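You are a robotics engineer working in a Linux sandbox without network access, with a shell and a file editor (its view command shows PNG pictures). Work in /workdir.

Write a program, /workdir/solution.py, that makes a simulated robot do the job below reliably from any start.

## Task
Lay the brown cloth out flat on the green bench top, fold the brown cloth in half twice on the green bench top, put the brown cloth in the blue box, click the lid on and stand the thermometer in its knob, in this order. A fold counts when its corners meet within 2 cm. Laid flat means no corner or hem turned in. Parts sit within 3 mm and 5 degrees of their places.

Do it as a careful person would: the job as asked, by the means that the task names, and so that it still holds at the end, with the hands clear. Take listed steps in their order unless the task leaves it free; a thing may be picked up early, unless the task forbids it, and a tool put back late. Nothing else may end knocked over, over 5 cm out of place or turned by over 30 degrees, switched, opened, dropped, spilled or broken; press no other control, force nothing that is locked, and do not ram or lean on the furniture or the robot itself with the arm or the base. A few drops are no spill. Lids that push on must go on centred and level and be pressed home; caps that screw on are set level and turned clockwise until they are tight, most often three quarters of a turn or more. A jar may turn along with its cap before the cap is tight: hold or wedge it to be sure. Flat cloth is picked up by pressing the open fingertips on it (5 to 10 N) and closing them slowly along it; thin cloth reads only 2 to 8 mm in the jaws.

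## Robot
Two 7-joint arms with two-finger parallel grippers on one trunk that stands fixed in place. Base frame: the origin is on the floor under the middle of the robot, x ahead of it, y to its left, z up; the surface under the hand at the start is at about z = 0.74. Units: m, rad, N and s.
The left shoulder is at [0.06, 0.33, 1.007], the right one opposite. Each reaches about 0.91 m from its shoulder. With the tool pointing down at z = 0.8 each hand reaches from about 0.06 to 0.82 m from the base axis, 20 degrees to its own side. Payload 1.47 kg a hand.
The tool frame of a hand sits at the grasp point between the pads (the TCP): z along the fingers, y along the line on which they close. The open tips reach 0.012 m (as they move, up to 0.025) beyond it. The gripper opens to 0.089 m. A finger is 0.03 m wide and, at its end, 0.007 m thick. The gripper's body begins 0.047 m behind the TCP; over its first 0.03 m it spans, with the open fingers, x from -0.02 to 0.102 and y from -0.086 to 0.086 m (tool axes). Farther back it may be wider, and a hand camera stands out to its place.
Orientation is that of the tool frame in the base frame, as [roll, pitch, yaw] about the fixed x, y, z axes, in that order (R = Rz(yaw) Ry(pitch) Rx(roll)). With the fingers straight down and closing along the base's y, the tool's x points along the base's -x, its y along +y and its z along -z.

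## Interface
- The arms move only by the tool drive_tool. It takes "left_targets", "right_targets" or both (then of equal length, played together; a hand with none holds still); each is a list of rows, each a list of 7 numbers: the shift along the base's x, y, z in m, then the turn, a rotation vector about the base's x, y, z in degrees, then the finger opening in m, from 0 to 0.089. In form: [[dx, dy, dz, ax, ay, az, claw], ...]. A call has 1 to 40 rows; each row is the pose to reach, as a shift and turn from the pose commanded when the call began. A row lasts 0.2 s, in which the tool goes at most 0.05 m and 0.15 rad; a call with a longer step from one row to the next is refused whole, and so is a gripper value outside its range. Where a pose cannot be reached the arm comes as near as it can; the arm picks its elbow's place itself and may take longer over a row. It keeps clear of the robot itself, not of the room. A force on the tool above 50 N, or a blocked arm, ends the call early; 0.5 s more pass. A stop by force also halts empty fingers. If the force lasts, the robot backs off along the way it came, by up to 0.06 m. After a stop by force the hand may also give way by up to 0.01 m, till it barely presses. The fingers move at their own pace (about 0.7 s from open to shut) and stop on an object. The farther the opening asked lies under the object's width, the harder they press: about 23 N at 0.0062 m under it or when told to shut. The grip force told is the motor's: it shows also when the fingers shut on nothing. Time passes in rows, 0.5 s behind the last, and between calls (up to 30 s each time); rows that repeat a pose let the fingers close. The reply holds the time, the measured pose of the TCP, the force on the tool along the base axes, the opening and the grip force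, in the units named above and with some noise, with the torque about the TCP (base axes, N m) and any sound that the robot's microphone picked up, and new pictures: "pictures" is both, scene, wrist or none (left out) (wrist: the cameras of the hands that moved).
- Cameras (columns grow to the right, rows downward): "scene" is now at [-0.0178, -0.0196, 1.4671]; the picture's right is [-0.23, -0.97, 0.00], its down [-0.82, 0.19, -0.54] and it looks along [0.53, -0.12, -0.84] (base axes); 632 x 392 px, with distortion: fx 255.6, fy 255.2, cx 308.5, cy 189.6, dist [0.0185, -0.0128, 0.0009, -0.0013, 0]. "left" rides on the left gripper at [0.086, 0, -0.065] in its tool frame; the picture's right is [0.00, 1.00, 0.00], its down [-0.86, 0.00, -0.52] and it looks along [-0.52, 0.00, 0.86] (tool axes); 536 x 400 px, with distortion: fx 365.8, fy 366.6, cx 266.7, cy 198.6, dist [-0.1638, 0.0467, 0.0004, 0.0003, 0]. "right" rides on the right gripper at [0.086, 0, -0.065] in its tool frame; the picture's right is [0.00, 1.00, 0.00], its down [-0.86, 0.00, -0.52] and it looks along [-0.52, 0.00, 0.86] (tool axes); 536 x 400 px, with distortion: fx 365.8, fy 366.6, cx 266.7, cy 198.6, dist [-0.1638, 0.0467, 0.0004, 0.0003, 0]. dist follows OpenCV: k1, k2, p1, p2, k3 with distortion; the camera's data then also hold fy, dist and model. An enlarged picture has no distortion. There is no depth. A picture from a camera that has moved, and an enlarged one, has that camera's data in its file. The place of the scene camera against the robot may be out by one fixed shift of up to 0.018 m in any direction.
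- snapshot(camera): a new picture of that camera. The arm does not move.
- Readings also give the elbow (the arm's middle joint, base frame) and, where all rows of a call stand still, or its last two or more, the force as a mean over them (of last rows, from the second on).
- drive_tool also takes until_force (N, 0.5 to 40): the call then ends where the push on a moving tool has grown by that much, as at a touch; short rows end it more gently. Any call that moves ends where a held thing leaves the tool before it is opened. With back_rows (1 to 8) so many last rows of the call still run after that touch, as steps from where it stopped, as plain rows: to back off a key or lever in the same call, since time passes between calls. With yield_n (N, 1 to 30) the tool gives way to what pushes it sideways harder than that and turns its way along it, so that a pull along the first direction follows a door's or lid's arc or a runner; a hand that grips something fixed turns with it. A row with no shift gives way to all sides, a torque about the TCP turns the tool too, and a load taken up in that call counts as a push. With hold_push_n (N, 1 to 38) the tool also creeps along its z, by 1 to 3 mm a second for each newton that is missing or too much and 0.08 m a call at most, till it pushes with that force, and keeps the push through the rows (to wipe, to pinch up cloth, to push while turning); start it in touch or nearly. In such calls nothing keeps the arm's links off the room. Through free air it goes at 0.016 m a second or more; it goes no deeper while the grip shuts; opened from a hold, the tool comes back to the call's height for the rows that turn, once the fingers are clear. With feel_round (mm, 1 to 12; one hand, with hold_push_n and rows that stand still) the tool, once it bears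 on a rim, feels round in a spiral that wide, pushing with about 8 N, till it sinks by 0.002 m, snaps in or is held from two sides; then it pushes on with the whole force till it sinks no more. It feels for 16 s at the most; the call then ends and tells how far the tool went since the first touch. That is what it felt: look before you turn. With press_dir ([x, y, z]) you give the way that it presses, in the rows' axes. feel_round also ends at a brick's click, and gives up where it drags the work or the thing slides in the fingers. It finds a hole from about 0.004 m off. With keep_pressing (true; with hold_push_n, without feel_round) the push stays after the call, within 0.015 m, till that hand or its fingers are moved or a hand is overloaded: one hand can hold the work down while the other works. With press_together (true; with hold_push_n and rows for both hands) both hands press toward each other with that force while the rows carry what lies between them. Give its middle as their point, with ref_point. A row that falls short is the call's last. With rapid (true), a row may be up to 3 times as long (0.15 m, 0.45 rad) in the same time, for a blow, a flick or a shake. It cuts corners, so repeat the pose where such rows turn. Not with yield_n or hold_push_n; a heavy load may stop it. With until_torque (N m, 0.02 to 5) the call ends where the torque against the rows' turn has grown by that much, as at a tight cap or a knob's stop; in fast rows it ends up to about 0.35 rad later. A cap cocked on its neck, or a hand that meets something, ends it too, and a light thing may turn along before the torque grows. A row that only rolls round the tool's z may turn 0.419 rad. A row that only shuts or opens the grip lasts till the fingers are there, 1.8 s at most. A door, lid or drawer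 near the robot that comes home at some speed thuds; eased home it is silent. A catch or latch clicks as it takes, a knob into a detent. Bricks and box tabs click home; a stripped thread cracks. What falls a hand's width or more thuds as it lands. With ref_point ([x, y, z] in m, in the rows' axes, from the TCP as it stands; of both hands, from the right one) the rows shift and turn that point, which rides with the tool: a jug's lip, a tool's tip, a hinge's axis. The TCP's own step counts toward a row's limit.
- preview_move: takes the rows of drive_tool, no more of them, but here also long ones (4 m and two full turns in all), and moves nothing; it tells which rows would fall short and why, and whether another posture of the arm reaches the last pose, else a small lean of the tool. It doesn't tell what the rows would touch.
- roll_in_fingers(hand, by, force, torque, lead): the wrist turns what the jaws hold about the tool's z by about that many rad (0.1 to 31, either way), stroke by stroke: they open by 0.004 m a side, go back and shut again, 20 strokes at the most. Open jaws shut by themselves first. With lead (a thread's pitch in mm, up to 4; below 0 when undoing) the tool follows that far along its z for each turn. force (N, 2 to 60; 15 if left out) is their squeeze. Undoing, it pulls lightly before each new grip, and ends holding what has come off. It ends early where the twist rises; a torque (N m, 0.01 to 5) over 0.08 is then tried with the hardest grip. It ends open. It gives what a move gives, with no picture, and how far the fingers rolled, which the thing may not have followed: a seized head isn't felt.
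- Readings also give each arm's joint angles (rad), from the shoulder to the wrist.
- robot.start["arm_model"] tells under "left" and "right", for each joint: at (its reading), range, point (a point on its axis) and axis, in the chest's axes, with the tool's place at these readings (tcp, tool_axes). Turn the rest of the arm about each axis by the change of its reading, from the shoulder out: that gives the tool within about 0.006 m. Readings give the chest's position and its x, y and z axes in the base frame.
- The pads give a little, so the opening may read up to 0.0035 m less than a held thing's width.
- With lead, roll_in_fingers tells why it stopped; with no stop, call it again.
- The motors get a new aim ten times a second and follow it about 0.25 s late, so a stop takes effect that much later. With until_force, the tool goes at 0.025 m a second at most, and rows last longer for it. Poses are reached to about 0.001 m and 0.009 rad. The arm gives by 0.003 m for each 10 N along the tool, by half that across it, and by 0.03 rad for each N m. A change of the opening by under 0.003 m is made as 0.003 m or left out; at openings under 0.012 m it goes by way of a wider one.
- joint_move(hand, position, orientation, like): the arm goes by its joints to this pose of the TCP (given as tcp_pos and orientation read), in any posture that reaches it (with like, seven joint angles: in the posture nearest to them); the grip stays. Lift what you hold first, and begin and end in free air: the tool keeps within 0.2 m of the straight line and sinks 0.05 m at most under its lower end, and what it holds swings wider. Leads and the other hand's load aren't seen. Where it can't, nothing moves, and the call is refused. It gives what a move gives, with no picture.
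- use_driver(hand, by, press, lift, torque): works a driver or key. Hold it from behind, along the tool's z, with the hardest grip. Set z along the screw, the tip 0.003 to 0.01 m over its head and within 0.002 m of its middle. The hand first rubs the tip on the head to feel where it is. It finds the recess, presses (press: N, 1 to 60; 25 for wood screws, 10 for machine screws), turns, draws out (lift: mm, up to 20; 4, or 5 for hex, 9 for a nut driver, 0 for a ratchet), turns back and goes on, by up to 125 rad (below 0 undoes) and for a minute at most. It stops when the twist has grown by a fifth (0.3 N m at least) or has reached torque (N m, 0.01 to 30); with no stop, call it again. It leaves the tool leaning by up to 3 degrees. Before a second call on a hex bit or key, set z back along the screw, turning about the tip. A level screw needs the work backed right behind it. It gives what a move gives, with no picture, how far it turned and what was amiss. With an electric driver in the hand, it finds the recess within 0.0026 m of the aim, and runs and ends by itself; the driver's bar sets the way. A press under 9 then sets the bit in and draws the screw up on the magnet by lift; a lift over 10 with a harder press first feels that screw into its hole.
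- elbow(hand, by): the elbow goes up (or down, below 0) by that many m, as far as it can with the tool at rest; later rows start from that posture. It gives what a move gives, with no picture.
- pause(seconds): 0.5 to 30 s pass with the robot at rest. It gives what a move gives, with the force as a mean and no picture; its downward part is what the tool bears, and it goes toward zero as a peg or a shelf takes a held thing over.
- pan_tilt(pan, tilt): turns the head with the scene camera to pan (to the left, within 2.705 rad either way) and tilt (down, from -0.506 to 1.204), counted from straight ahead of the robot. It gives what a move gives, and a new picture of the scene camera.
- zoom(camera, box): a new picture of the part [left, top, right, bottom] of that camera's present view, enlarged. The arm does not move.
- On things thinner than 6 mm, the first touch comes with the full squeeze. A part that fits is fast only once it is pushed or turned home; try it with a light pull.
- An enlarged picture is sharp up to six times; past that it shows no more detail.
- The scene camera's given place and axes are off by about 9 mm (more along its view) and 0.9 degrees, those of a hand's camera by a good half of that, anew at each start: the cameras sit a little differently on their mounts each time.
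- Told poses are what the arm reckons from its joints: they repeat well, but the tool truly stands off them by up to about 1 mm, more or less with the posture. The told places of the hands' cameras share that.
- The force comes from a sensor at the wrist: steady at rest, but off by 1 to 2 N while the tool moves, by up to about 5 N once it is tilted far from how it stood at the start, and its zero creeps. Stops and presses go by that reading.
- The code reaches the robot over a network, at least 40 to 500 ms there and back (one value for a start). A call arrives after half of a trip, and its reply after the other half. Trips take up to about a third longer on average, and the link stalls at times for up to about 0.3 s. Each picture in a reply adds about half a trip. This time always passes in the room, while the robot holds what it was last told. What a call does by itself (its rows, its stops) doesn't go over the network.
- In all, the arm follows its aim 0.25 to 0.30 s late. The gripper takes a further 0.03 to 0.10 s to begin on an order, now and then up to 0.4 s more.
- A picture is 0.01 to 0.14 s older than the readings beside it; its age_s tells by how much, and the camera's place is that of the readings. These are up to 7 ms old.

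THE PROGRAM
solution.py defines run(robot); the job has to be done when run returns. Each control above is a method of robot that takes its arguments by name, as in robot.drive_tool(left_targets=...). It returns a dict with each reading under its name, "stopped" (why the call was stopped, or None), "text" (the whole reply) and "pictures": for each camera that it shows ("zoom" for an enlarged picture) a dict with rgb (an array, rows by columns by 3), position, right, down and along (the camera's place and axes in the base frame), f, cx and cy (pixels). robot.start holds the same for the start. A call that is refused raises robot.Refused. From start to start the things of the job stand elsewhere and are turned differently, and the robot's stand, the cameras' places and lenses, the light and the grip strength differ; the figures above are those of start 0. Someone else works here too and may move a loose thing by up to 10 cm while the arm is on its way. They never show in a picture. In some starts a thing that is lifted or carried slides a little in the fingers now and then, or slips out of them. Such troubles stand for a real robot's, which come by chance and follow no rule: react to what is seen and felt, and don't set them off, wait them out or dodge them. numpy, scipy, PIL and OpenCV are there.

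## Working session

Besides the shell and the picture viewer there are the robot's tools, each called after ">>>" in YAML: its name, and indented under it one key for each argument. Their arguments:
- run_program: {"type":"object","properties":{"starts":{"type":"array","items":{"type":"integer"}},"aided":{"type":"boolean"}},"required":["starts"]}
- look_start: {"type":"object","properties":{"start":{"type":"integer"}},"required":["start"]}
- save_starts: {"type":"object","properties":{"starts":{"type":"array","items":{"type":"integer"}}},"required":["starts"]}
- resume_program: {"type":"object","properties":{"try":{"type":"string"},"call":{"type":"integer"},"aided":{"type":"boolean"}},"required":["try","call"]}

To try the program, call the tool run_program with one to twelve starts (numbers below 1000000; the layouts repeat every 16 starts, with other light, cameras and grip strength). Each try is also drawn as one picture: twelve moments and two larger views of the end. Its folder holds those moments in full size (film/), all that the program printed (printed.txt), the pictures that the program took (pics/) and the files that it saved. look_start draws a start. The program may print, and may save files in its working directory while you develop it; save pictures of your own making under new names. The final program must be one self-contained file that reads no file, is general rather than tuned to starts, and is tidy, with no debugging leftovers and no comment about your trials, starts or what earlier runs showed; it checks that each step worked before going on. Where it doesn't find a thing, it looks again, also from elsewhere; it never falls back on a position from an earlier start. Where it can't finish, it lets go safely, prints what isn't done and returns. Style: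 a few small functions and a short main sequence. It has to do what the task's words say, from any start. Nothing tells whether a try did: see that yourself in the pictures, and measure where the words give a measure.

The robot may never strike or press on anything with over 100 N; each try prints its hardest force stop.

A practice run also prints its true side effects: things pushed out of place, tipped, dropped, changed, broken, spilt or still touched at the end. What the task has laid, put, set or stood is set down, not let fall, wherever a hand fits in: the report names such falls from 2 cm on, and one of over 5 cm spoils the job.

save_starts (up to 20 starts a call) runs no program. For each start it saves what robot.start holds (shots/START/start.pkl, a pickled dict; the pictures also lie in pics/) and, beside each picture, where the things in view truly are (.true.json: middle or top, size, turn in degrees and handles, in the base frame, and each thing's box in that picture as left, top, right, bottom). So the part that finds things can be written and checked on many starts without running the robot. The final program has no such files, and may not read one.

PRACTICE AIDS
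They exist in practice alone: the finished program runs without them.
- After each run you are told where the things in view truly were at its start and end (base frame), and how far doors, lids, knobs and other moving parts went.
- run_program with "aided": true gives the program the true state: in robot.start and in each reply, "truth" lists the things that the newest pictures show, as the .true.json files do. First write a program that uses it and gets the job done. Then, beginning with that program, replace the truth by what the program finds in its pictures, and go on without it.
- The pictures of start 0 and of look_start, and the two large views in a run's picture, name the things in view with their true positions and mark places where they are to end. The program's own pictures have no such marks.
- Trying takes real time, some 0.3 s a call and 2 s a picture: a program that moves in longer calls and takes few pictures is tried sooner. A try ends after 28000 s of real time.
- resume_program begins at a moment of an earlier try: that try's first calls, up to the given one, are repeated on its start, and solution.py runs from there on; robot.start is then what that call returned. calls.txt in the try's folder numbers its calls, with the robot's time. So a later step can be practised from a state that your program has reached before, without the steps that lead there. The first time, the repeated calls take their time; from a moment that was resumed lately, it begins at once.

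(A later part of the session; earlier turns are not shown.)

>>> run_program:
  starts: [0,1,2,3,4,5,6,7,8,9,10,11]
  aided: true

```text
start 0: the program ran to its end; ended at 326 s after 148 calls; force stops 0; side effects: none; picture: runs/038_start0/film.png
truly, at the start (base frame, m): brown cloth middle [0.44, -0.105, 0.758], its own corners [[0.477, -0.031, 0.741], [0.545, -0.1, 0.742], [0.331, -0.171, 0.741], [0.345, 0.009, 0.742]], 33% lying open; green bench top top [0.6, -0.1, 0.74], turned -90.0 degrees; blue box top [0.47, -0.425, 0.798], turned -90.0 degrees; thermometer middle [0.311, 0.16, 0.76], turned 68.0 degrees; white lid middle [0.599, 0.144, 0.76], turned 70.0 degrees; blue box middle [0.47, -0.425, 0.791], turned -90.0 degrees; thermometer stand middle [0.33, 0.225, 0.758], turned -90.0 degrees
truly, at the end (base frame, m): brown cloth middle [0.482, -0.438, 0.805], its own corners [[0.572, -0.42, 0.838], [0.577, -0.385, 0.832], [0.531, -0.34, 0.799], [0.544, -0.363, 0.802]], 31% lying open; green bench top top [0.6, -0.1, 0.74], turned -90.0 degrees; blue box top [0.47, -0.425, 0.798], turned -90.0 degrees; thermometer middle [0.311, 0.16, 0.76], turned 68.0 degrees; white lid middle [0.6, 0.284, 0.76], turned 90.0 degrees; blue box middle [0.47, -0.425, 0.791], turned -90.0 degrees; thermometer stand middle [0.33, 0.225, 0.758], turned -90.0 degrees

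start 1: the program ran to its end; ended at 495 s after 214 calls; force stops 0; side effects: none; picture: runs/038_start1/film.png
truly, at the start (base frame, m): brown cloth middle [0.533, 0.068, 0.755], its own corners [[0.577, 0.116, 0.741], [0.644, 0.084, 0.744], [0.451, -0.044, 0.741], [0.462, 0.175, 0.742]], 37% lying open; green bench top top [0.65, 0.05, 0.74], turned -90.0 degrees; blue box top [0.52, -0.275, 0.798], turned -90.0 degrees; thermometer middle [0.434, 0.282, 0.76], turned -84.0 degrees; white lid middle [0.706, 0.415, 0.76], turned -58.0 degrees; blue box middle [0.52, -0.275, 0.791], turned -90.0 degrees; thermometer stand middle [0.386, 0.375, 0.758], turned -94.0 degrees
truly, at the end (base frame, m): brown cloth middle [0.421, 0.037, 0.754], its own corners [[0.393, -0.049, 0.747], [0.449, 0.072, 0.783], [0.523, 0.124, 0.742], [0.447, 0.16, 0.764]], 27% lying open; green bench top top [0.65, 0.05, 0.74], turned -90.0 degrees; blue box top [0.52, -0.275, 0.798], turned -90.0 degrees; thermometer middle [0.494, 0.381, 0.76], turned -165.0 degrees; white lid middle [0.707, 0.435, 0.76], turned -90.0 degrees; thermometer stand middle [0.386, 0.375, 0.758], turned -94.0 degrees; blue box middle [0.52, -0.275, 0.791], turned -90.0 degrees
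Trouble: the cloth does not come out neat

start 2: the program ran to its end; ended at 436 s after 205 calls; force stops 0; side effects: none; picture: runs/038_start2/film.png
truly, at the start (base frame, m): brown cloth middle [0.513, -0.011, 0.757], its own corners [[0.579, 0.024, 0.741], [0.617, -0.043, 0.747], [0.4, -0.076, 0.741], [0.486, 0.124, 0.741]], 35% lying open; green bench top top [0.7, 0.05, 0.74], turned -90.0 degrees; blue box top [0.57, -0.275, 0.798], turned -90.0 degrees; thermometer middle [0.541, 0.241, 0.76], turned -147.0 degrees; white lid middle [0.756, 0.336, 0.76], turned 8.0 degrees; blue box middle [0.57, -0.275, 0.791], turned -90.0 degrees; thermometer stand middle [0.43, 0.375, 0.758], turned -90.0 degrees
truly, at the end (base frame, m): brown cloth middle [0.569, -0.297, 0.803], its own corners [[0.628, -0.204, 0.8], [0.627, -0.211, 0.805], [0.664, -0.238, 0.799], [0.642, -0.212, 0.803]], 29% lying open; green bench top top [0.7, 0.05, 0.74], turned -90.0 degrees; blue box top [0.57, -0.275, 0.798], turned -90.0 degrees; thermometer middle [0.54, 0.377, 0.76], turned 133.0 degrees; white lid middle [0.737, 0.436, 0.76], turned 0.0 degrees; thermometer stand middle [0.43, 0.375, 0.758], turned -90.0 degrees; blue box middle [0.57, -0.275, 0.791], turned -90.0 degrees

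start 3: the program ran to its end; ended at 484 s after 217 calls; force stops 0; side effects: none; picture: runs/038_start3/film.png
truly, at the start (base frame, m): brown cloth middle [0.485, 0.02, 0.756], its own corners [[0.538, 0.059, 0.741], [0.59, 0.013, 0.741], [0.404, -0.063, 0.741], [0.453, 0.128, 0.742]], 29% lying open; green bench top top [0.65, 0.05, 0.74], turned -90.0 degrees; blue box top [0.52, -0.275, 0.798], turned -90.0 degrees; thermometer middle [0.421, 0.217, 0.76], turned 108.0 degrees; white lid middle [0.707, 0.322, 0.76], turned 110.0 degrees; thermometer stand middle [0.38, 0.375, 0.758], turned -90.0 degrees; blue box middle [0.52, -0.275, 0.791], turned -90.0 degrees
truly, at the end (base frame, m): brown cloth middle [0.566, 0.076, 0.752], its own corners [[0.634, -0.066, 0.744], [0.631, -0.069, 0.743], [0.471, 0.088, 0.746], [0.641, 0.226, 0.753]], 46% lying open; green bench top top [0.65, 0.05, 0.74], turned -90.0 degrees; blue box top [0.52, -0.275, 0.798], turned -90.0 degrees; thermometer middle [0.481, 0.378, 0.76], turned 28.0 degrees; white lid middle [0.708, 0.443, 0.76], turned 90.0 degrees; thermometer stand middle [0.38, 0.375, 0.758], turned -90.0 degrees; blue box middle [0.52, -0.275, 0.791], turned -90.0 degrees
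Trouble: the cloth does not come out neat

start 4: the program ran to its end; ended at 315 s after 152 calls; force stops 0; side effects: none; picture: runs/038_start4/film.png
truly, at the start (base frame, m): brown cloth middle [0.487, -0.034, 0.757], its own corners [[0.529, 0.016, 0.741], [0.589, -0.031, 0.741], [0.406, -0.157, 0.742], [0.424, 0.081, 0.742]], 33% lying open; green bench top top [0.6, 0.0, 0.74], turned -90.0 degrees; blue box top [0.47, -0.325, 0.798], turned -90.0 degrees; thermometer middle [0.302, 0.284, 0.768], turned 79.0 degrees; white lid middle [0.588, 0.375, 0.76], turned 116.0 degrees; thermometer stand middle [0.324, 0.321, 0.758], turned -111.0 degrees; blue box middle [0.47, -0.325, 0.791], turned -90.0 degrees
truly, at the end (base frame, m): brown cloth middle [0.462, -0.34, 0.802], its own corners [[0.551, -0.279, 0.805], [0.54, -0.258, 0.801], [0.531, -0.25, 0.801], [0.53, -0.264, 0.819]], 27% lying open; green bench top top [0.6, 0.0, 0.74], turned -90.0 degrees; blue box top [0.47, -0.325, 0.798], turned -90.0 degrees; thermometer middle [0.302, 0.284, 0.768], turned 79.0 degrees; white lid middle [0.588, 0.394, 0.76], turned 89.0 degrees; blue box middle [0.47, -0.325, 0.791], turned -90.0 degrees; thermometer stand middle [0.324, 0.321, 0.758], turned -111.0 degrees

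start 5: the program ran to its end; ended at 425 s after 196 calls; force stops 0; side effects: none; picture: runs/038_start5/film.png
truly, at the start (base frame, m): brown cloth middle [0.443, -0.038, 0.755], its own corners [[0.5, 0.003, 0.741], [0.547, -0.057, 0.749], [0.336, -0.086, 0.741], [0.395, 0.085, 0.742]], 30% lying open; green bench top top [0.6, 0.0, 0.74], turned -90.0 degrees; blue box top [0.47, -0.325, 0.798], turned -90.0 degrees; thermometer middle [0.325, 0.114, 0.76], turned 130.0 degrees; white lid middle [0.54, 0.387, 0.76], turned 111.0 degrees; thermometer stand middle [0.309, 0.218, 0.758], turned -95.0 degrees; blue box middle [0.47, -0.325, 0.791], turned -90.0 degrees
truly, at the end (base frame, m): 
Trouble: the cloth does not come out neat

start 6: the program ran to its end; ended at 504 s after 220 calls; force stops 0; side effects: none; picture: runs/038_start6/film.png
truly, at the start (base frame, m): brown cloth middle [0.515, 0.082, 0.756], its own corners [[0.569, 0.121, 0.741], [0.618, 0.088, 0.752], [0.45, -0.022, 0.741], [0.506, 0.191, 0.742]], 33% lying open; green bench top top [0.65, 0.05, 0.74], turned -90.0 degrees; blue box top [0.52, -0.275, 0.798], turned -90.0 degrees; thermometer middle [0.492, 0.308, 0.76], turned 58.0 degrees; white lid middle [0.773, 0.264, 0.76], turned -107.0 degrees; blue box middle [0.52, -0.275, 0.791], turned -90.0 degrees; thermometer stand middle [0.38, 0.375, 0.758], turned -90.0 degrees
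truly, at the end (base frame, m): brown cloth middle [0.478, 0.111, 0.743], its own corners [[0.339, -0.065, 0.743], [0.658, -0.016, 0.741], [0.586, 0.297, 0.747], [0.392, 0.248, 0.741]], 85% lying open; green bench top top [0.65, 0.05, 0.74], turned -90.0 degrees; blue box top [0.52, -0.275, 0.798], turned -90.0 degrees; thermometer middle [0.492, 0.308, 0.76], turned 58.0 degrees; white lid middle [0.734, 0.443, 0.76], turned -90.0 degrees; thermometer stand middle [0.38, 0.375, 0.758], turned -90.0 degrees; blue box middle [0.52, -0.275, 0.791], turned -90.0 degrees
Trouble: the cloth does not come out neat

start 7: the program ran to its end; ended at 584 s after 231 calls; force stops 0; side effects: none; picture: runs/038_start7/film.png
truly, at the start (base frame, m): brown cloth middle [0.442, 0.07, 0.758], its own corners [[0.457, 0.14, 0.741], [0.532, 0.1, 0.741], [0.34, -0.013, 0.741], [0.354, 0.171, 0.742]], 31% lying open; green bench top top [0.6, 0.05, 0.74], turned -90.0 degrees; blue box top [0.47, -0.275, 0.798], turned -90.0 degrees; thermometer middle [0.291, 0.289, 0.76], turned -15.0 degrees; white lid middle [0.652, 0.374, 0.76], turned 45.0 degrees; blue box middle [0.47, -0.275, 0.791], turned -90.0 degrees; thermometer stand middle [0.341, 0.375, 0.758], turned -81.0 degrees
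truly, at the end (base frame, m): 
Trouble: the cloth does not come out neat

start 8: the program ran to its end; ended at 489 s after 207 calls; force stops 0; side effects: none; picture: runs/038_start8/film.png
truly, at the start (base frame, m): brown cloth middle [0.397, 0.034, 0.757], its own corners [[0.457, 0.062, 0.741], [0.497, -0.005, 0.743], [0.279, 0.01, 0.741], [0.369, 0.16, 0.742]], 31% lying open; green bench top top [0.55, 0.05, 0.74], turned -90.0 degrees; blue box top [0.42, -0.275, 0.798], turned -90.0 degrees; thermometer middle [0.298, 0.465, 0.76], turned 0.0 degrees; white lid middle [0.584, 0.379, 0.76], turned -17.0 degrees; blue box middle [0.42, -0.275, 0.791], turned -90.0 degrees; thermometer stand middle [0.28, 0.375, 0.758], turned -90.0 degrees
truly, at the end (base frame, m): brown cloth middle [0.583, 0.123, 0.742], its own corners [[0.745, -0.041, 0.741], [0.742, 0.285, 0.741], [0.422, 0.285, 0.747], [0.433, -0.03, 0.759]], 98% lying open; green bench top top [0.55, 0.05, 0.74], turned -90.0 degrees; blue box top [0.42, -0.275, 0.798], turned -90.0 degrees; thermometer middle [0.298, 0.465, 0.76], turned 0.0 degrees; white lid middle [0.585, 0.44, 0.76], turned 0.0 degrees; thermometer stand middle [0.28, 0.375, 0.758], turned -90.0 degrees; blue box middle [0.42, -0.275, 0.791], turned -90.0 degrees
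Trouble: the cloth does not come out neat

start 9: the program ran to its end; ended at 553 s after 224 calls; force stops 0; side effects: none; picture: runs/038_start9/film.png
truly, at the start (base frame, m): brown cloth middle [0.428, 0.004, 0.756], its own corners [[0.463, 0.061, 0.741], [0.537, 0.034, 0.744], [0.334, -0.088, 0.743], [0.336, 0.098, 0.742]], 32% lying open; green bench top top [0.6, 0.05, 0.74], turned -90.0 degrees; blue box top [0.47, -0.275, 0.798], turned -90.0 degrees; thermometer middle [0.362, 0.386, 0.768], turned -112.0 degrees; white lid middle [0.626, 0.288, 0.76], turned 164.0 degrees; blue box middle [0.47, -0.275, 0.791], turned -90.0 degrees; thermometer stand middle [0.372, 0.415, 0.758], turned -94.0 degrees
truly, at the end (base frame, m): brown cloth middle [0.565, 0.069, 0.747], its own corners [[0.438, 0.035, 0.741], [0.648, 0.251, 0.741], [0.403, 0.082, 0.745], [0.579, -0.086, 0.746]], 47% lying open; green bench top top [0.6, 0.05, 0.74], turned -90.0 degrees; blue box top [0.47, -0.275, 0.798], turned -90.0 degrees; thermometer middle [0.362, 0.386, 0.768], turned -112.0 degrees; white lid middle [0.624, 0.449, 0.76], turned 180.0 degrees; thermometer stand middle [0.372, 0.415, 0.758], turned -94.0 degrees; blue box middle [0.47, -0.275, 0.791], turned -90.0 degrees
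Trouble: the cloth does not come out neat

start 10: the program ran to its end; ended at 311 s after 136 calls; force stops 0; side effects: none; picture: runs/038_start10/film.png
truly, at the start (base frame, m): brown cloth middle [0.505, 0.051, 0.755], its own corners [[0.572, 0.099, 0.743], [0.612, 0.021, 0.743], [0.38, -0.008, 0.744], [0.436, 0.173, 0.742]], 33% lying open; green bench top top [0.65, 0.05, 0.74], turned -90.0 degrees; blue box top [0.52, -0.275, 0.798], turned -90.0 degrees; thermometer middle [0.445, 0.469, 0.76], turned -170.0 degrees; white lid middle [0.701, 0.223, 0.76], turned 80.0 degrees; thermometer stand middle [0.38, 0.375, 0.758], turned -90.0 degrees; blue box middle [0.52, -0.275, 0.791], turned -90.0 degrees
truly, at the end (base frame, m): brown cloth middle [0.53, -0.292, 0.803], its own corners [[0.61, -0.221, 0.813], [0.627, -0.257, 0.811], [0.626, -0.232, 0.802], [0.613, -0.22, 0.801]], 27% lying open; green bench top top [0.65, 0.05, 0.74], turned -90.0 degrees; blue box top [0.52, -0.275, 0.798], turned -90.0 degrees; thermometer middle [0.445, 0.469, 0.76], turned -170.0 degrees; white lid middle [0.722, 0.444, 0.76], turned 80.0 degrees; thermometer stand middle [0.38, 0.375, 0.758], turned -90.0 degrees; blue box middle [0.52, -0.275, 0.791], turned -90.0 degrees

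start 11: the program ran to its end; ended at 477 s after 210 calls; force stops 0; side effects: none; picture: runs/038_start11/film.png
truly, at the start (base frame, m): brown cloth middle [0.58, 0.005, 0.756], its own corners [[0.616, 0.06, 0.741], [0.668, 0.025, 0.741], [0.488, -0.059, 0.741], [0.506, 0.12, 0.742]], 31% lying open; green bench top top [0.7, 0.0, 0.74], turned -90.0 degrees; blue box top [0.57, -0.325, 0.798], turned -90.0 degrees; thermometer middle [0.431, 0.18, 0.76], turned 160.0 degrees; white lid middle [0.677, 0.335, 0.76], turned 147.0 degrees; blue box middle [0.57, -0.325, 0.791], turned -90.0 degrees; thermometer stand middle [0.43, 0.325, 0.758], turned -90.0 degrees
truly, at the end (base frame, m): brown cloth middle [0.44, -0.04, 0.752], its own corners [[0.516, 0.051, 0.743], [0.487, -0.007, 0.749], [0.442, -0.031, 0.742], [0.502, 0.093, 0.744]], 25% lying open; green bench top top [0.7, 0.0, 0.74], turned -90.0 degrees; blue box top [0.57, -0.325, 0.798], turned -90.0 degrees; thermometer middle [0.51, 0.417, 0.76], turned 75.0 degrees; white lid middle [0.696, 0.395, 0.76], turned -180.0 degrees; thermometer stand middle [0.43, 0.325, 0.758], turned -90.0 degrees; blue box middle [0.57, -0.325, 0.791], turned -90.0 degrees
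Trouble: the cloth does not come out neat
```

```bash
cd /workdir && python3 dig.py 038 && python3 folds.py 038
```

```text
== 038_start0
   VARIANT {'tiltl': 12, 'insetl': 0.003} /workdir/runs/038_start0 0
   VARIANT {'apex': 1, 'bite4': 0.04} /workdir/runs/038_start0 0
    -> open 0.33 diag 202 z[0, 1, 0, 1] | 014 018 024 | STAGE -1 real 55
    0.0 4.2 2.3 FAILED a move was cut short: stopped in row 5 (left hand): the held thing left the tool; the commanded pose is now the measured on
    -> open 0.38 diag 158 z[4, 14, 6, 0] | 023 021 017 | STAGE -1 real 194
    2.3/9.5 -> open 0.96 diag 444 z[0, 0, 7, 0] | 009 008 005 | STAGE -3 real 308
    -> open 0.97 diag 448 z[0, 0, 7, 0] | 009 006 003 | STAGE -2 real 332
    -> open 0.98 diag 448 z[0, 0, 4, 0] | 009 006 003 | STAGE 0 real 372
    2.3/2.3 -> pairs 8 | 007 004 004 | STAGE 1 real 471
    4.9/4.9 -> all 20 | 005 004 001 | STAGE 2 real 591
    2.7 -> box open 0.31 diag 50 z[97, 91, 58, 61] top 0.838
== 038_start1
   VARIANT {'tiltl': 0, 'insetl': -0.009} /workdir/runs/038_start1 1
   VARIANT {'apex': 2, 'bite4': 0.04} /workdir/runs/038_start1 1
    -> open 0.37 diag 203 z[0, 3, 0, 1] | 096 082 015 | STAGE -1 real 90
    2.0/6.4 -> open 0.84 diag 418 z[0, 0, 0, 0] | 006 009 018 | STAGE -3 real 200
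    -> open 0.86 diag 414 z[0, 0, 0, 0] | 006 005 007 | STAGE -3 real 224
    -> open 0.9 diag 425 z[0, 0, 19, 0] | 006 005 015 | STAGE -3 real 244
    -> open 0.91 diag 431 z[0, 0, 18, 0] | 005 003 016 | STAGE -1 real 265
    2.9/2.0 -> open 0.89 diag 407 z[3, 1, 13, 9] | 010 020 006 | STAGE -3 real 376
    -> open 0.98 diag 451 z[4, 0, 13, 0] | 004 003 005 | STAGE 0 real 400
    2.3/2.3 -> pairs 11 | 004 003 003 | STAGE 1 real 508
    3.2/2.9 9.3 -> open 0.29 diag 78 z[0, 0, 0, 9] | 039 036 014 | STAGE -1 real 685
    3.2 2.3 -> open 0.25 diag 148 z[1, 8, 0, 5] | 027 019 012 | STAGE -1 real 872
    2.3 3.2 -> open 0.38 diag 185 z[0, 0, 0, 3] | 040 023 035 | STAGE -1 real 1052
    2.3 1.7 FAILED a move was cut short: stopped in row 7 (right hand): the held thing left the tool; the commanded pose is now the measured o
    FAILED the cloth does not come out neat
== 038_start2
   VARIANT {'tiltl': 20, 'insetl': 0.004} /workdir/runs/038_start2 2
   VARIANT {'apex': 1, 'bite4': 0.04} /workdir/runs/038_start2 2
    -> open 0.35 diag 205 z[0, 6, 0, 0] | 036 062 019 | STAGE -1 real 84
    2.0 0.0 2.4 -> open 0.81 diag 367 z[0, 7, 0, 7] | 014 016 025 | STAGE -3 real 248
    -> open 0.91 diag 408 z[0, 1, 4, 7] | 018 013 008 | STAGE -1 real 273
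    2.4/2.4 -> open 0.93 diag 406 z[3, 1, 14, 5] | 009 011 008 | STAGE -3 real 367
    -> open 0.96 diag 430 z[5, 1, 15, 6] | 019 014 004 | STAGE -2 real 391
    -> open 0.96 diag 431 z[4, 1, 15, 6] | 020 015 005 | STAGE -1 real 435
    2.8/2.0 -> open 0.95 diag 414 z[7, 0, 15, 6] | 011 008 012 | STAGE -3 real 514
    -> open 0.98 diag 435 z[8, 0, 15, 6] | 008 007 003 | STAGE -2 real 537
    -> open 0.98 diag 435 z[8, 0, 15, 4] | 010 007 003 | STAGE 0 real 575
    2.4/2.4 -> pairs 17 | 006 004 004 | STAGE 1 real 659
    2.8/3.6 -> all 25 | 013 011 008 | STAGE 2 real 783
    3.2 -> box all 50 top 0.822
== 038_start3
   VARIANT {'tiltl': 12, 'insetl': 0.003} /workdir/runs/038_start3 3
   VARIANT {'apex': 2, 'bite4': 0.04} /workdir/runs/038_start3 3
    -> open 0.29 diag 179 z[0, 0, 0, 1] | 026 047 019 | STAGE -1 real 81
    1.9 3.7 -> open 0.62 diag 287 z[3, 0, 0, 0] | 021 014 005 | STAGE -1 real 227
    0.0/2.8 1.9 -> open 0.92 diag 418 z[0, 0, 4, 18] | 021 014 017 | STAGE -3 real 376
    -> open 0.95 diag 420 z[0, 0, 5, 18] | 021 015 005 | STAGE -1 real 402
    1.9/3.7 -> open 0.93 diag 413 z[0, 0, 1, 18] | 022 015 005 | STAGE -3 real 497
    -> open 0.97 diag 425 z[0, 0, 4, 18] | 020 014 006 | STAGE -3 real 523
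    -> open 0.96 diag 428 z[0, 0, 4, 18] | 020 014 004 | STAGE -2 real 546
    -> open 0.97 diag 438 z[0, 0, 3, 14] | 013 009 005 | STAGE 0 real 580
    2.5/2.5 -> pairs 42 | 002 001 008 | STAGE 1 real 671
    3.1/4.0 -> all 29 | 015 010 013 | STAGE -1 real 810
    1.2 2.8 4.0 -> open 0.26 diag 270 z[3, 1, 3, 3] | 026 023 016 | STAGE -1 real 994
    2.5/4.0 FAILED the cloth does not come out neat
== 038_start4
   VARIANT {'tiltl': 0, 'insetl': -0.009} /workdir/runs/038_start4 4
   VARIANT {'apex': 1, 'bite4': 0.04} /workdir/runs/038_start4 4
    -> open 0.33 diag 199 z[0, 0, 1, 1] | 024 034 016 | STAGE -1 real 50
    1.6 0.0 2.9 2.0 -> open 0.7 diag 324 z[0, 2, 2, 0] | 010 020 010 | STAGE -3 real 223
    -> open 0.81 diag 349 z[0, 2, 3, 7] | 019 012 010 | STAGE -3 real 246
    -> open 0.82 diag 378 z[0, 2, 3, 12] | 027 018 009 | STAGE -1 real 276
    3.2/1.6 2.3 -> open 0.98 diag 451 z[0, 0, 8, 13] | 003 002 005 | STAGE 0 real 406
    2.3/2.3 FAILED the left hand fell short of its aim
    -> pairs 15 | 003 001 008 | STAGE 1 real 493
    5.6/3.6 -> all 29 | 009 008 011 | STAGE 2 real 673
    7.5 -> box all 35 top 0.819
== 038_start5
   VARIANT {'tiltl': 20, 'insetl': 0.004} /workdir/runs/038_start5 5
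   VARIANT {'apex': 2, 'bite4': 0.04} /workdir/runs/038_start5 5
    -> open 0.3 diag 187 z[0, 8, 0, 1] | 036 040 016 | STAGE -1 real 75
    2.1 7.3 -> open 0.3 diag 187 z[0, 8, 0, 1] | 008 007 019 | STAGE -3 real 191
    -> open 0.3 diag 187 z[0, 8, 0, 1] | 017 016 005 | STAGE -3 real 213
    -> open 0.3 diag 187 z[0, 8, 0, 1] | 018 016 005 | STAGE -1 real 235
    2.3/2.3 -> open 0.3 diag 187 z[0, 8, 0, 1] | 012 010 004 | STAGE -3 real 324
    -> open 0.3 diag 187 z[0, 8, 0, 1] | 012 010 004 | STAGE -2 real 348
    -> open 0.3 diag 187 z[0, 8, 0, 1] | 005 003 004 | STAGE 0 real 370
    2.9/2.9 -> open 0.3 diag 187 z[0, 8, 0, 1] | 004 002 005 | STAGE 1 real 457
    4.4/4.7 -> open 0.3 diag 187 z[0, 8, 0, 1] | 014 013 009 | STAGE -1 real 593
    2.1 2.3 -> open 0.3 diag 187 z[0, 8, 0, 1] | 033 022 041 | STAGE -1 real 758
    3.1/2.1 -> open 0.3 diag 187 z[0, 8, 0, 1] | 017 016 010 | STAGE -3 real 841
    FAILED the cloth does not come out neat
== 038_start6
   VARIANT {'tiltl': 12, 'insetl': 0.003} /workdir/runs/038_start6 6
   VARIANT {'apex': 1, 'bite4': 0.04} /workdir/runs/038_start6 6
    -> open 0.33 diag 152 z[0, 11, 0, 1] | 041 042 019 | STAGE -1 real 51
    1.6 2.6 7.7 -> open 0.92 diag 396 z[0, 2, 0, 9] | 007 005 008 | STAGE -3 real 208
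    -> open 0.97 diag 448 z[0, 2, 0, 9] | 008 006 005 | STAGE -3 real 228
    -> open 0.98 diag 448 z[0, 2, 0, 9] | 005 005 004 | STAGE 0 real 247
    1.9/2.6 -> pairs 7 | 010 009 008 | STAGE 1 real 340
    2.9/2.6 3.5 -> all 60 | 021 016 009 | STAGE -1 real 506
    1.9 2.6 -> open 0.44 diag 59 z[5, 1, 3, 8] | 040 034 014 | STAGE -1 real 653
    2.6 2.6 -> open 0.63 diag 292 z[0, 2, 5, 8] | 011 009 019 | STAGE -1 real 780
    2.6/0.0 1.9 -> open 0.98 diag 447 z[0, 0, 2, 8] | 007 004 004 | STAGE 0 real 905
    2.6/2.6 -> pairs 37 | 025 019 008 | STAGE -1 real 990
    2.6/1.9 -> open 0.54 diag 223 z[0, 0, 1, 0] | 107 073 010 | STAGE -1 real 1070
    1.9/2.6 FAILED the cloth does not come out neat
== 038_start7
   VARIANT {'tiltl': 0, 'insetl': -0.009} /workdir/runs/038_start7 7
   VARIANT {'apex': 2, 'bite4': 0.04} /workdir/runs/038_start7 7
    -> open 0.31 diag 192 z[0, 0, 0, 1] | 018 020 013 | STAGE -1 real 89
    2.6 4.5 -> open 0.31 diag 192 z[0, 0, 0, 1] | 013 011 020 | STAGE -3 real 221
    -> open 0.31 diag 192 z[0, 0, 0, 1] | 015 012 021 | STAGE -1 real 241
    2.6/2.9 -> open 0.31 diag 192 z[0, 0, 0, 1] | 005 005 018 | STAGE -3 real 327
    -> open 0.31 diag 192 z[0, 0, 0, 1] | 019 013 007 | STAGE -3 real 353
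    -> open 0.92 diag 393 z[0, 0, 0, 4] | 018 012 006 | STAGE -1 real 383
    2.9/1.6 2.6 -> open 0.97 diag 449 z[1, 0, 17, 15] | 005 005 003 | STAGE 0 real 505
    2.6/2.6 -> open 0.51 diag 293 z[3, 3, 16, 0] | 007 005 006 | STAGE 1 real 603
    4.8/9.0 -> open 0.51 diag 293 z[3, 3, 16, 0] | 016 010 021 | STAGE -1 real 762
    1.6 7.0 2.9 -> open 0.51 diag 293 z[3, 3, 16, 0] | 038 017 038 | STAGE -1 real 968
    2.9 2.9 -> open 0.51 diag 293 z[3, 3, 16, 0] | 023 019 030 | STAGE -1 real 1135
    3.2 2.9 FAILED the cloth does not come out neat
== 038_start8
   VARIANT {'tiltl': 20, 'insetl': 0.004} /workdir/runs/038_start8 8
   VARIANT {'apex': 1, 'bite4': 0.04} /workdir/runs/038_start8 8
    -> open 0.31 diag 185 z[0, 2, 0, 1] | 031 036 018 | STAGE -1 real 59
    1.2 1.9 3.7 FAILED the left hand fell short of its aim
    -> open 0.42 diag 188 z[0, 6, 2, 0] | 044 035 016 | STAGE -1 real 231
    2.5 2.5 -> open 0.73 diag 229 z[0, 0, 0, 0] | 105 070 010 | STAGE -3 real 394
    -> open 0.8 diag 229 z[0, 0, 0, 0] | 075 051 009 | STAGE -1 real 423
    2.5 2.5 FAILED a move was cut short: stopped in row 8 (right hand): the held thing left the tool; the commanded pose is now the measured o
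    -> open 0.4 diag 61 z[0, 0, 11, 3] | 036 027 007 | STAGE -1 real 559
    1.9 1.5 2.5 FAILED a move was cut short: stopped in row 8 (left hand): the held thing left the tool; the commanded pose is now the measured on
    -> open 0.37 diag 155 z[0, 20, 0, 19] | 040 035 019 | STAGE -1 real 749
    10.5 2.5 -> open 0.86 diag 334 z[0, 4, 6, 20] | 020 014 011 | STAGE -3 real 910
    -> open 0.87 diag 340 z[0, 3, 7, 19] | 020 014 011 | STAGE -3 real 931
    -> open 0.86 diag 340 z[0, 3, 5, 19] | 020 014 018 | STAGE -1 real 950
    2.8/2.5 -> open 0.95 diag 393 z[0, 0, 6, 4] | 042 031 005 | STAGE -3 real 1030
    -> open 0.98 diag 434 z[0, 0, 6, 19] | 019 014 003 | STAGE -2 real 1052
    FAILED the cloth does not come out neat
== 038_start9
   VARIANT {'tiltl': 12, 'insetl': 0.003} /workdir/runs/038_start9 9
   VARIANT {'apex': 2, 'bite4': 0.04} /workdir/runs/038_start9 9
    -> open 0.32 diag 197 z[0, 3, 2, 1] | 045 031 018 | STAGE -1 real 57
    2.3 2.3 FAILED a move was cut short: stopped in row 6 (right hand): the held thing left the tool; the commanded pose is now the measured o
    -> open 0.39 diag 191 z[0, 0, 0, 2] | 017 009 005 | STAGE -1 real 212
    2.3 2.3 -> open 0.59 diag 35 z[0, 0, 0, 2] | 099 056 024 | STAGE -1 real 380
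    2.3 2.1 -> open 0.59 diag 273 z[0, 12, 0, 2] | 026 021 024 | STAGE -1 real 536
    2.1 2.3 -> open 0.8 diag 292 z[0, 4, 1, 4] | 026 024 009 | STAGE -3 real 660
    -> open 0.87 diag 376 z[0, 2, 1, 5] | 010 009 012 | STAGE -3 real 683
    -> open 0.87 diag 392 z[0, 5, 0, 6] | 007 006 006 | STAGE -1 real 709
    2.3/1.7 FAILED the cloth has slipped out of the fingers
    -> open 0.41 diag 86 z[8, 2, 1, 0] | 070 048 032 | STAGE -1 real 817
    2.7 6.3 -> open 0.79 diag 341 z[10, 1, 5, 25] | 018 013 006 | STAGE -3 real 960
    -> open 0.79 diag 341 z[11, 1, 5, 27] | 019 015 007 | STAGE -1 real 978
    2.7 2.7 FAILED a move was cut short: stopped in row 8 (right hand): the held thing left the tool; the commanded pose is now the measured o
    -> open 0.33 diag 125 z[13, 0, 0, 11] | 042 037 016 | STAGE -1 real 1106
    1.7/3.2 FAILED the cloth does not come out neat
== 038_start10
   VARIANT {'tiltl': 0, 'insetl': -0.009} /workdir/runs/038_start10 10
   VARIANT {'apex': 1, 'bite4': 0.04} /workdir/runs/038_start10 10
    -> open 0.33 diag 220 z[2, 2, 3, 1] | 030 022 022 | STAGE -1 real 62
    1.8 2.4 -> open 0.83 diag 346 z[0, 3, 0, 10] | 013 009 022 | STAGE -3 real 179
    -> open 0.94 diag 393 z[0, 1, 0, 9] | 019 014 009 | STAGE -1 real 199
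    FAILED the left hand fell short of its aim
    -> open 0.94 diag 393 z[0, 1, 0, 9] | 019 014 009 | STAGE -1 real 209
    2.4/2.1 -> open 0.99 diag 450 z[4, 1, 0, 0] | 004 005 003 | STAGE 0 real 306
    2.4/2.4 -> pairs 7 | 003 002 007 | STAGE 1 real 431
    5.6/3.5 -> all 16 | 002 001 003 | STAGE 2 real 597
    3.8 -> box all 41 top 0.824
== 038_start11
   VARIANT {'tiltl': 20, 'insetl': 0.004} /workdir/runs/038_start11 11
   VARIANT {'apex': 2, 'bite4': 0.04} /workdir/runs/038_start11 11
    -> open 0.31 diag 175 z[0, 0, 0, 1] | 026 041 016 | STAGE -1 real 82
    0.0 2.5 4.8 -> open 0.83 diag 352 z[7, 0, 0, 0] | 020 016 019 | STAGE -3 real 273
    -> open 0.95 diag 380 z[8, 0, 0, 2] | 040 030 006 | STAGE -3 real 297
    -> open 0.96 diag 392 z[6, 0, 0, 2] | 038 030 005 | STAGE -1 real 321
    2.0 2.5 -> open 0.78 diag 281 z[8, 6, 0, 6] | 013 012 021 | STAGE -3 real 442
    -> open 0.88 diag 346 z[8, 0, 3, 7] | 016 018 007 | STAGE -3 real 463
    -> open 0.91 diag 371 z[8, 0, 0, 7] | 013 014 005 | STAGE -1 real 485
    3.1/2.0 -> open 0.99 diag 449 z[15, 0, 0, 6] | 009 006 002 | STAGE -2 real 555
    -> open 0.99 diag 452 z[13, 0, 0, 6] | 007 005 001 | STAGE 0 real 600
    2.5/2.5 -> pairs 7 | 006 004 007 | STAGE 1 real 693
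    4.5/3.6 -> all 25 | 015 012 013 | STAGE -1 real 833
    2.0 5.9 FAILED a move was cut short: stopped in row 7 (right hand): the held thing left the tool; the commanded pose is now the measured o
    FAILED the cloth does not come out neat
038_start0   fold1 2.3/2.3 shear  -1  -7  top-bottom long (R,L):   3   3  sideways  -5  -7  z top [1. 2.] bottom [0. 0.]  3D 8
038_start0   fold2 4.9/4.9  bottom..top x [ -1.   8.   5. -11.] y [-4. -4.  8. -0.] z [0. 0. 2. 4.]  3D 20 2D 19 {tiltl=12, insetl=0.003}{apex=1, bite4=0.04}
038_start0   box   2.7  bottom..top x [ 16.  21. -25. -12.] y [-43.  -8.  37.  14.] z [39. 33.  0.  3.]  3D 98 2D 90 {tiltl=12, insetl=0.003}{apex=1, bite4=0.04}
038_start1   fold1 2.3/2.3 shear  -3   7  top-bottom long (R,L):  -3   1  sideways  -4  -2  z top [17.  5.] bottom [7. 3.]  3D 11
038_start1   fold2 3.2/2.9 9.3  bottom..top x [ -9.  -6.  41. -27.] y [-25.  35.  35. -44.] z [0. 9. 0. 0.]  3D 104 2D 104 {tiltl=0, insetl=-0.009}{apex=2, bite4=0.04}
038_start2   fold1 2.4/2.4 shear -10 -18  top-bottom long (R,L):  -8   2  sideways  -2  -7  z top [22.  3.] bottom [7. 0.]  3D 17
038_start2   fold2 2.8/3.6  bottom..top x [-12.  10.  12.  -9.] y [-4.  2.  4. -2.] z [0. 0. 1. 0.]  3D 25 2D 25 {tiltl=20, insetl=0.004}{apex=1, bite4=0.04}
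038_start2   box   3.2  bottom..top x [ 24.   2. -12. -13.] y [-22.   4.  12.   5.] z [0. 4. 1. 6.]  3D 50 2D 50 {tiltl=20, insetl=0.004}{apex=1, bite4=0.04}
038_start3   fold1 2.5/2.5 shear -12  23  top-bottom long (R,L):  26   3  sideways -32   2  z top [ 0. 15.] bottom [ 0. 12.]  3D 42
038_start3   fold2 3.1/4.0  bottom..top x [ 1.  5. -2. -3.] y [ -6.  12.   4. -10.] z [ 0. 11. 27. 15.]  3D 29 2D 24 {tiltl=12, insetl=0.003}{apex=2, bite4=0.04}
038_start4   fold1 2.3/2.3 shear  -4  -6  top-bottom long (R,L):   1  -2  sideways  -5  -9  z top [ 0. 15.] bottom [0. 3.]  3D 15
038_start4   fold2 5.6/3.6  bottom..top x [ -6.   9.   9. -11.] y [ 1.  5. -2. -4.] z [ 1.  0.  2. 19.]  3D 29 2D 22 {tiltl=0, insetl=-0.009}{apex=1, bite4=0.04}
038_start4   box   7.5  bottom..top x [13.  2. -7. -8.] y [-16.   5.  13.  -1.] z [ 4.  0.  0. 18.]  3D 35 2D 35 {tiltl=0, insetl=-0.009}{apex=1, bite4=0.04}
038_start5   fold1 2.9/2.9 shear  40 -76  top-bottom long (R,L):  80 124  sideways 197  50  z top [8. 0.] bottom [0. 1.]  3D 213
038_start5   fold2 4.4/4.7  bottom..top x [ 102. -108.  -50.   56.] y [-43. -72.  99.  17.] z [8. 0. 1. 0.]  3D 213 2D 213 {tiltl=20, insetl=0.004}{apex=2, bite4=0.04}
038_start6   fold1 1.9/2.6 shear   4  13  top-bottom long (R,L):   1   3  sideways   5   7  z top [5. 1.] bottom [3. 0.]  3D 7
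038_start6   fold2 2.9/2.6 3.5  bottom..top x [-24.  -3.  21.   7.] y [-19.  -9.  21.   8.] z [0. 0. 1. 0.]  3D 60 2D 60 {tiltl=12, insetl=0.003}{apex=1, bite4=0.04}
038_start6   fold1 2.6/2.6 shear  -9  -3  top-bottom long (R,L): -26   6  sideways -27 -19  z top [0. 4.] bottom [0. 2.]  3D 37
038_start7   fold1 2.6/2.6 shear   1  -0  top-bottom long (R,L):  38   3  sideways -34 -10  z top [16.  3.] bottom [0. 3.]  3D 53
038_start7   fold2 4.8/9.0  bottom..top x [-147. -137.  145.  138.] y [-89. -39.  68.  61.] z [16.  0.  3.  3.]  3D 332 2D 332 {tiltl=0, insetl=-0.009}{apex=2, bite4=0.04}
038_start10  fold1 2.4/2.4 shear   5   6  top-bottom long (R,L):  -1   4  sideways  -0   1  z top [ 3. 16.] bottom [ 0. 11.]  3D 7
038_start10  fold2 5.6/3.5  bottom..top x [-10.   3.   3.   4.] y [ 2. -2. -0. -0.] z [0. 0. 2. 7.]  3D 16 2D 14 {tiltl=0, insetl=-0.009}{apex=1, bite4=0.04}
038_start10  box   3.8  bottom..top x [ 8.  7. -6. -9.] y [-24.   0.  12.  12.] z [10.  1.  0. 12.]  3D 41 2D 40 {tiltl=0, insetl=-0.009}{apex=1, bite4=0.04}
038_start11  fold1 2.5/2.5 shear   2   1  top-bottom long (R,L):   0   2  sideways  -4  -7  z top [1. 2.] bottom [0. 0.]  3D 7
038_start11  fold2 4.5/3.6  bottom..top x [  1.   6.   6. -12.] y [  6.   6.  -2. -11.] z [3. 4. 1. 0.]  3D 25 2D 25 {tiltl=20, insetl=0.004}{apex=2, bite4=0.04}
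```

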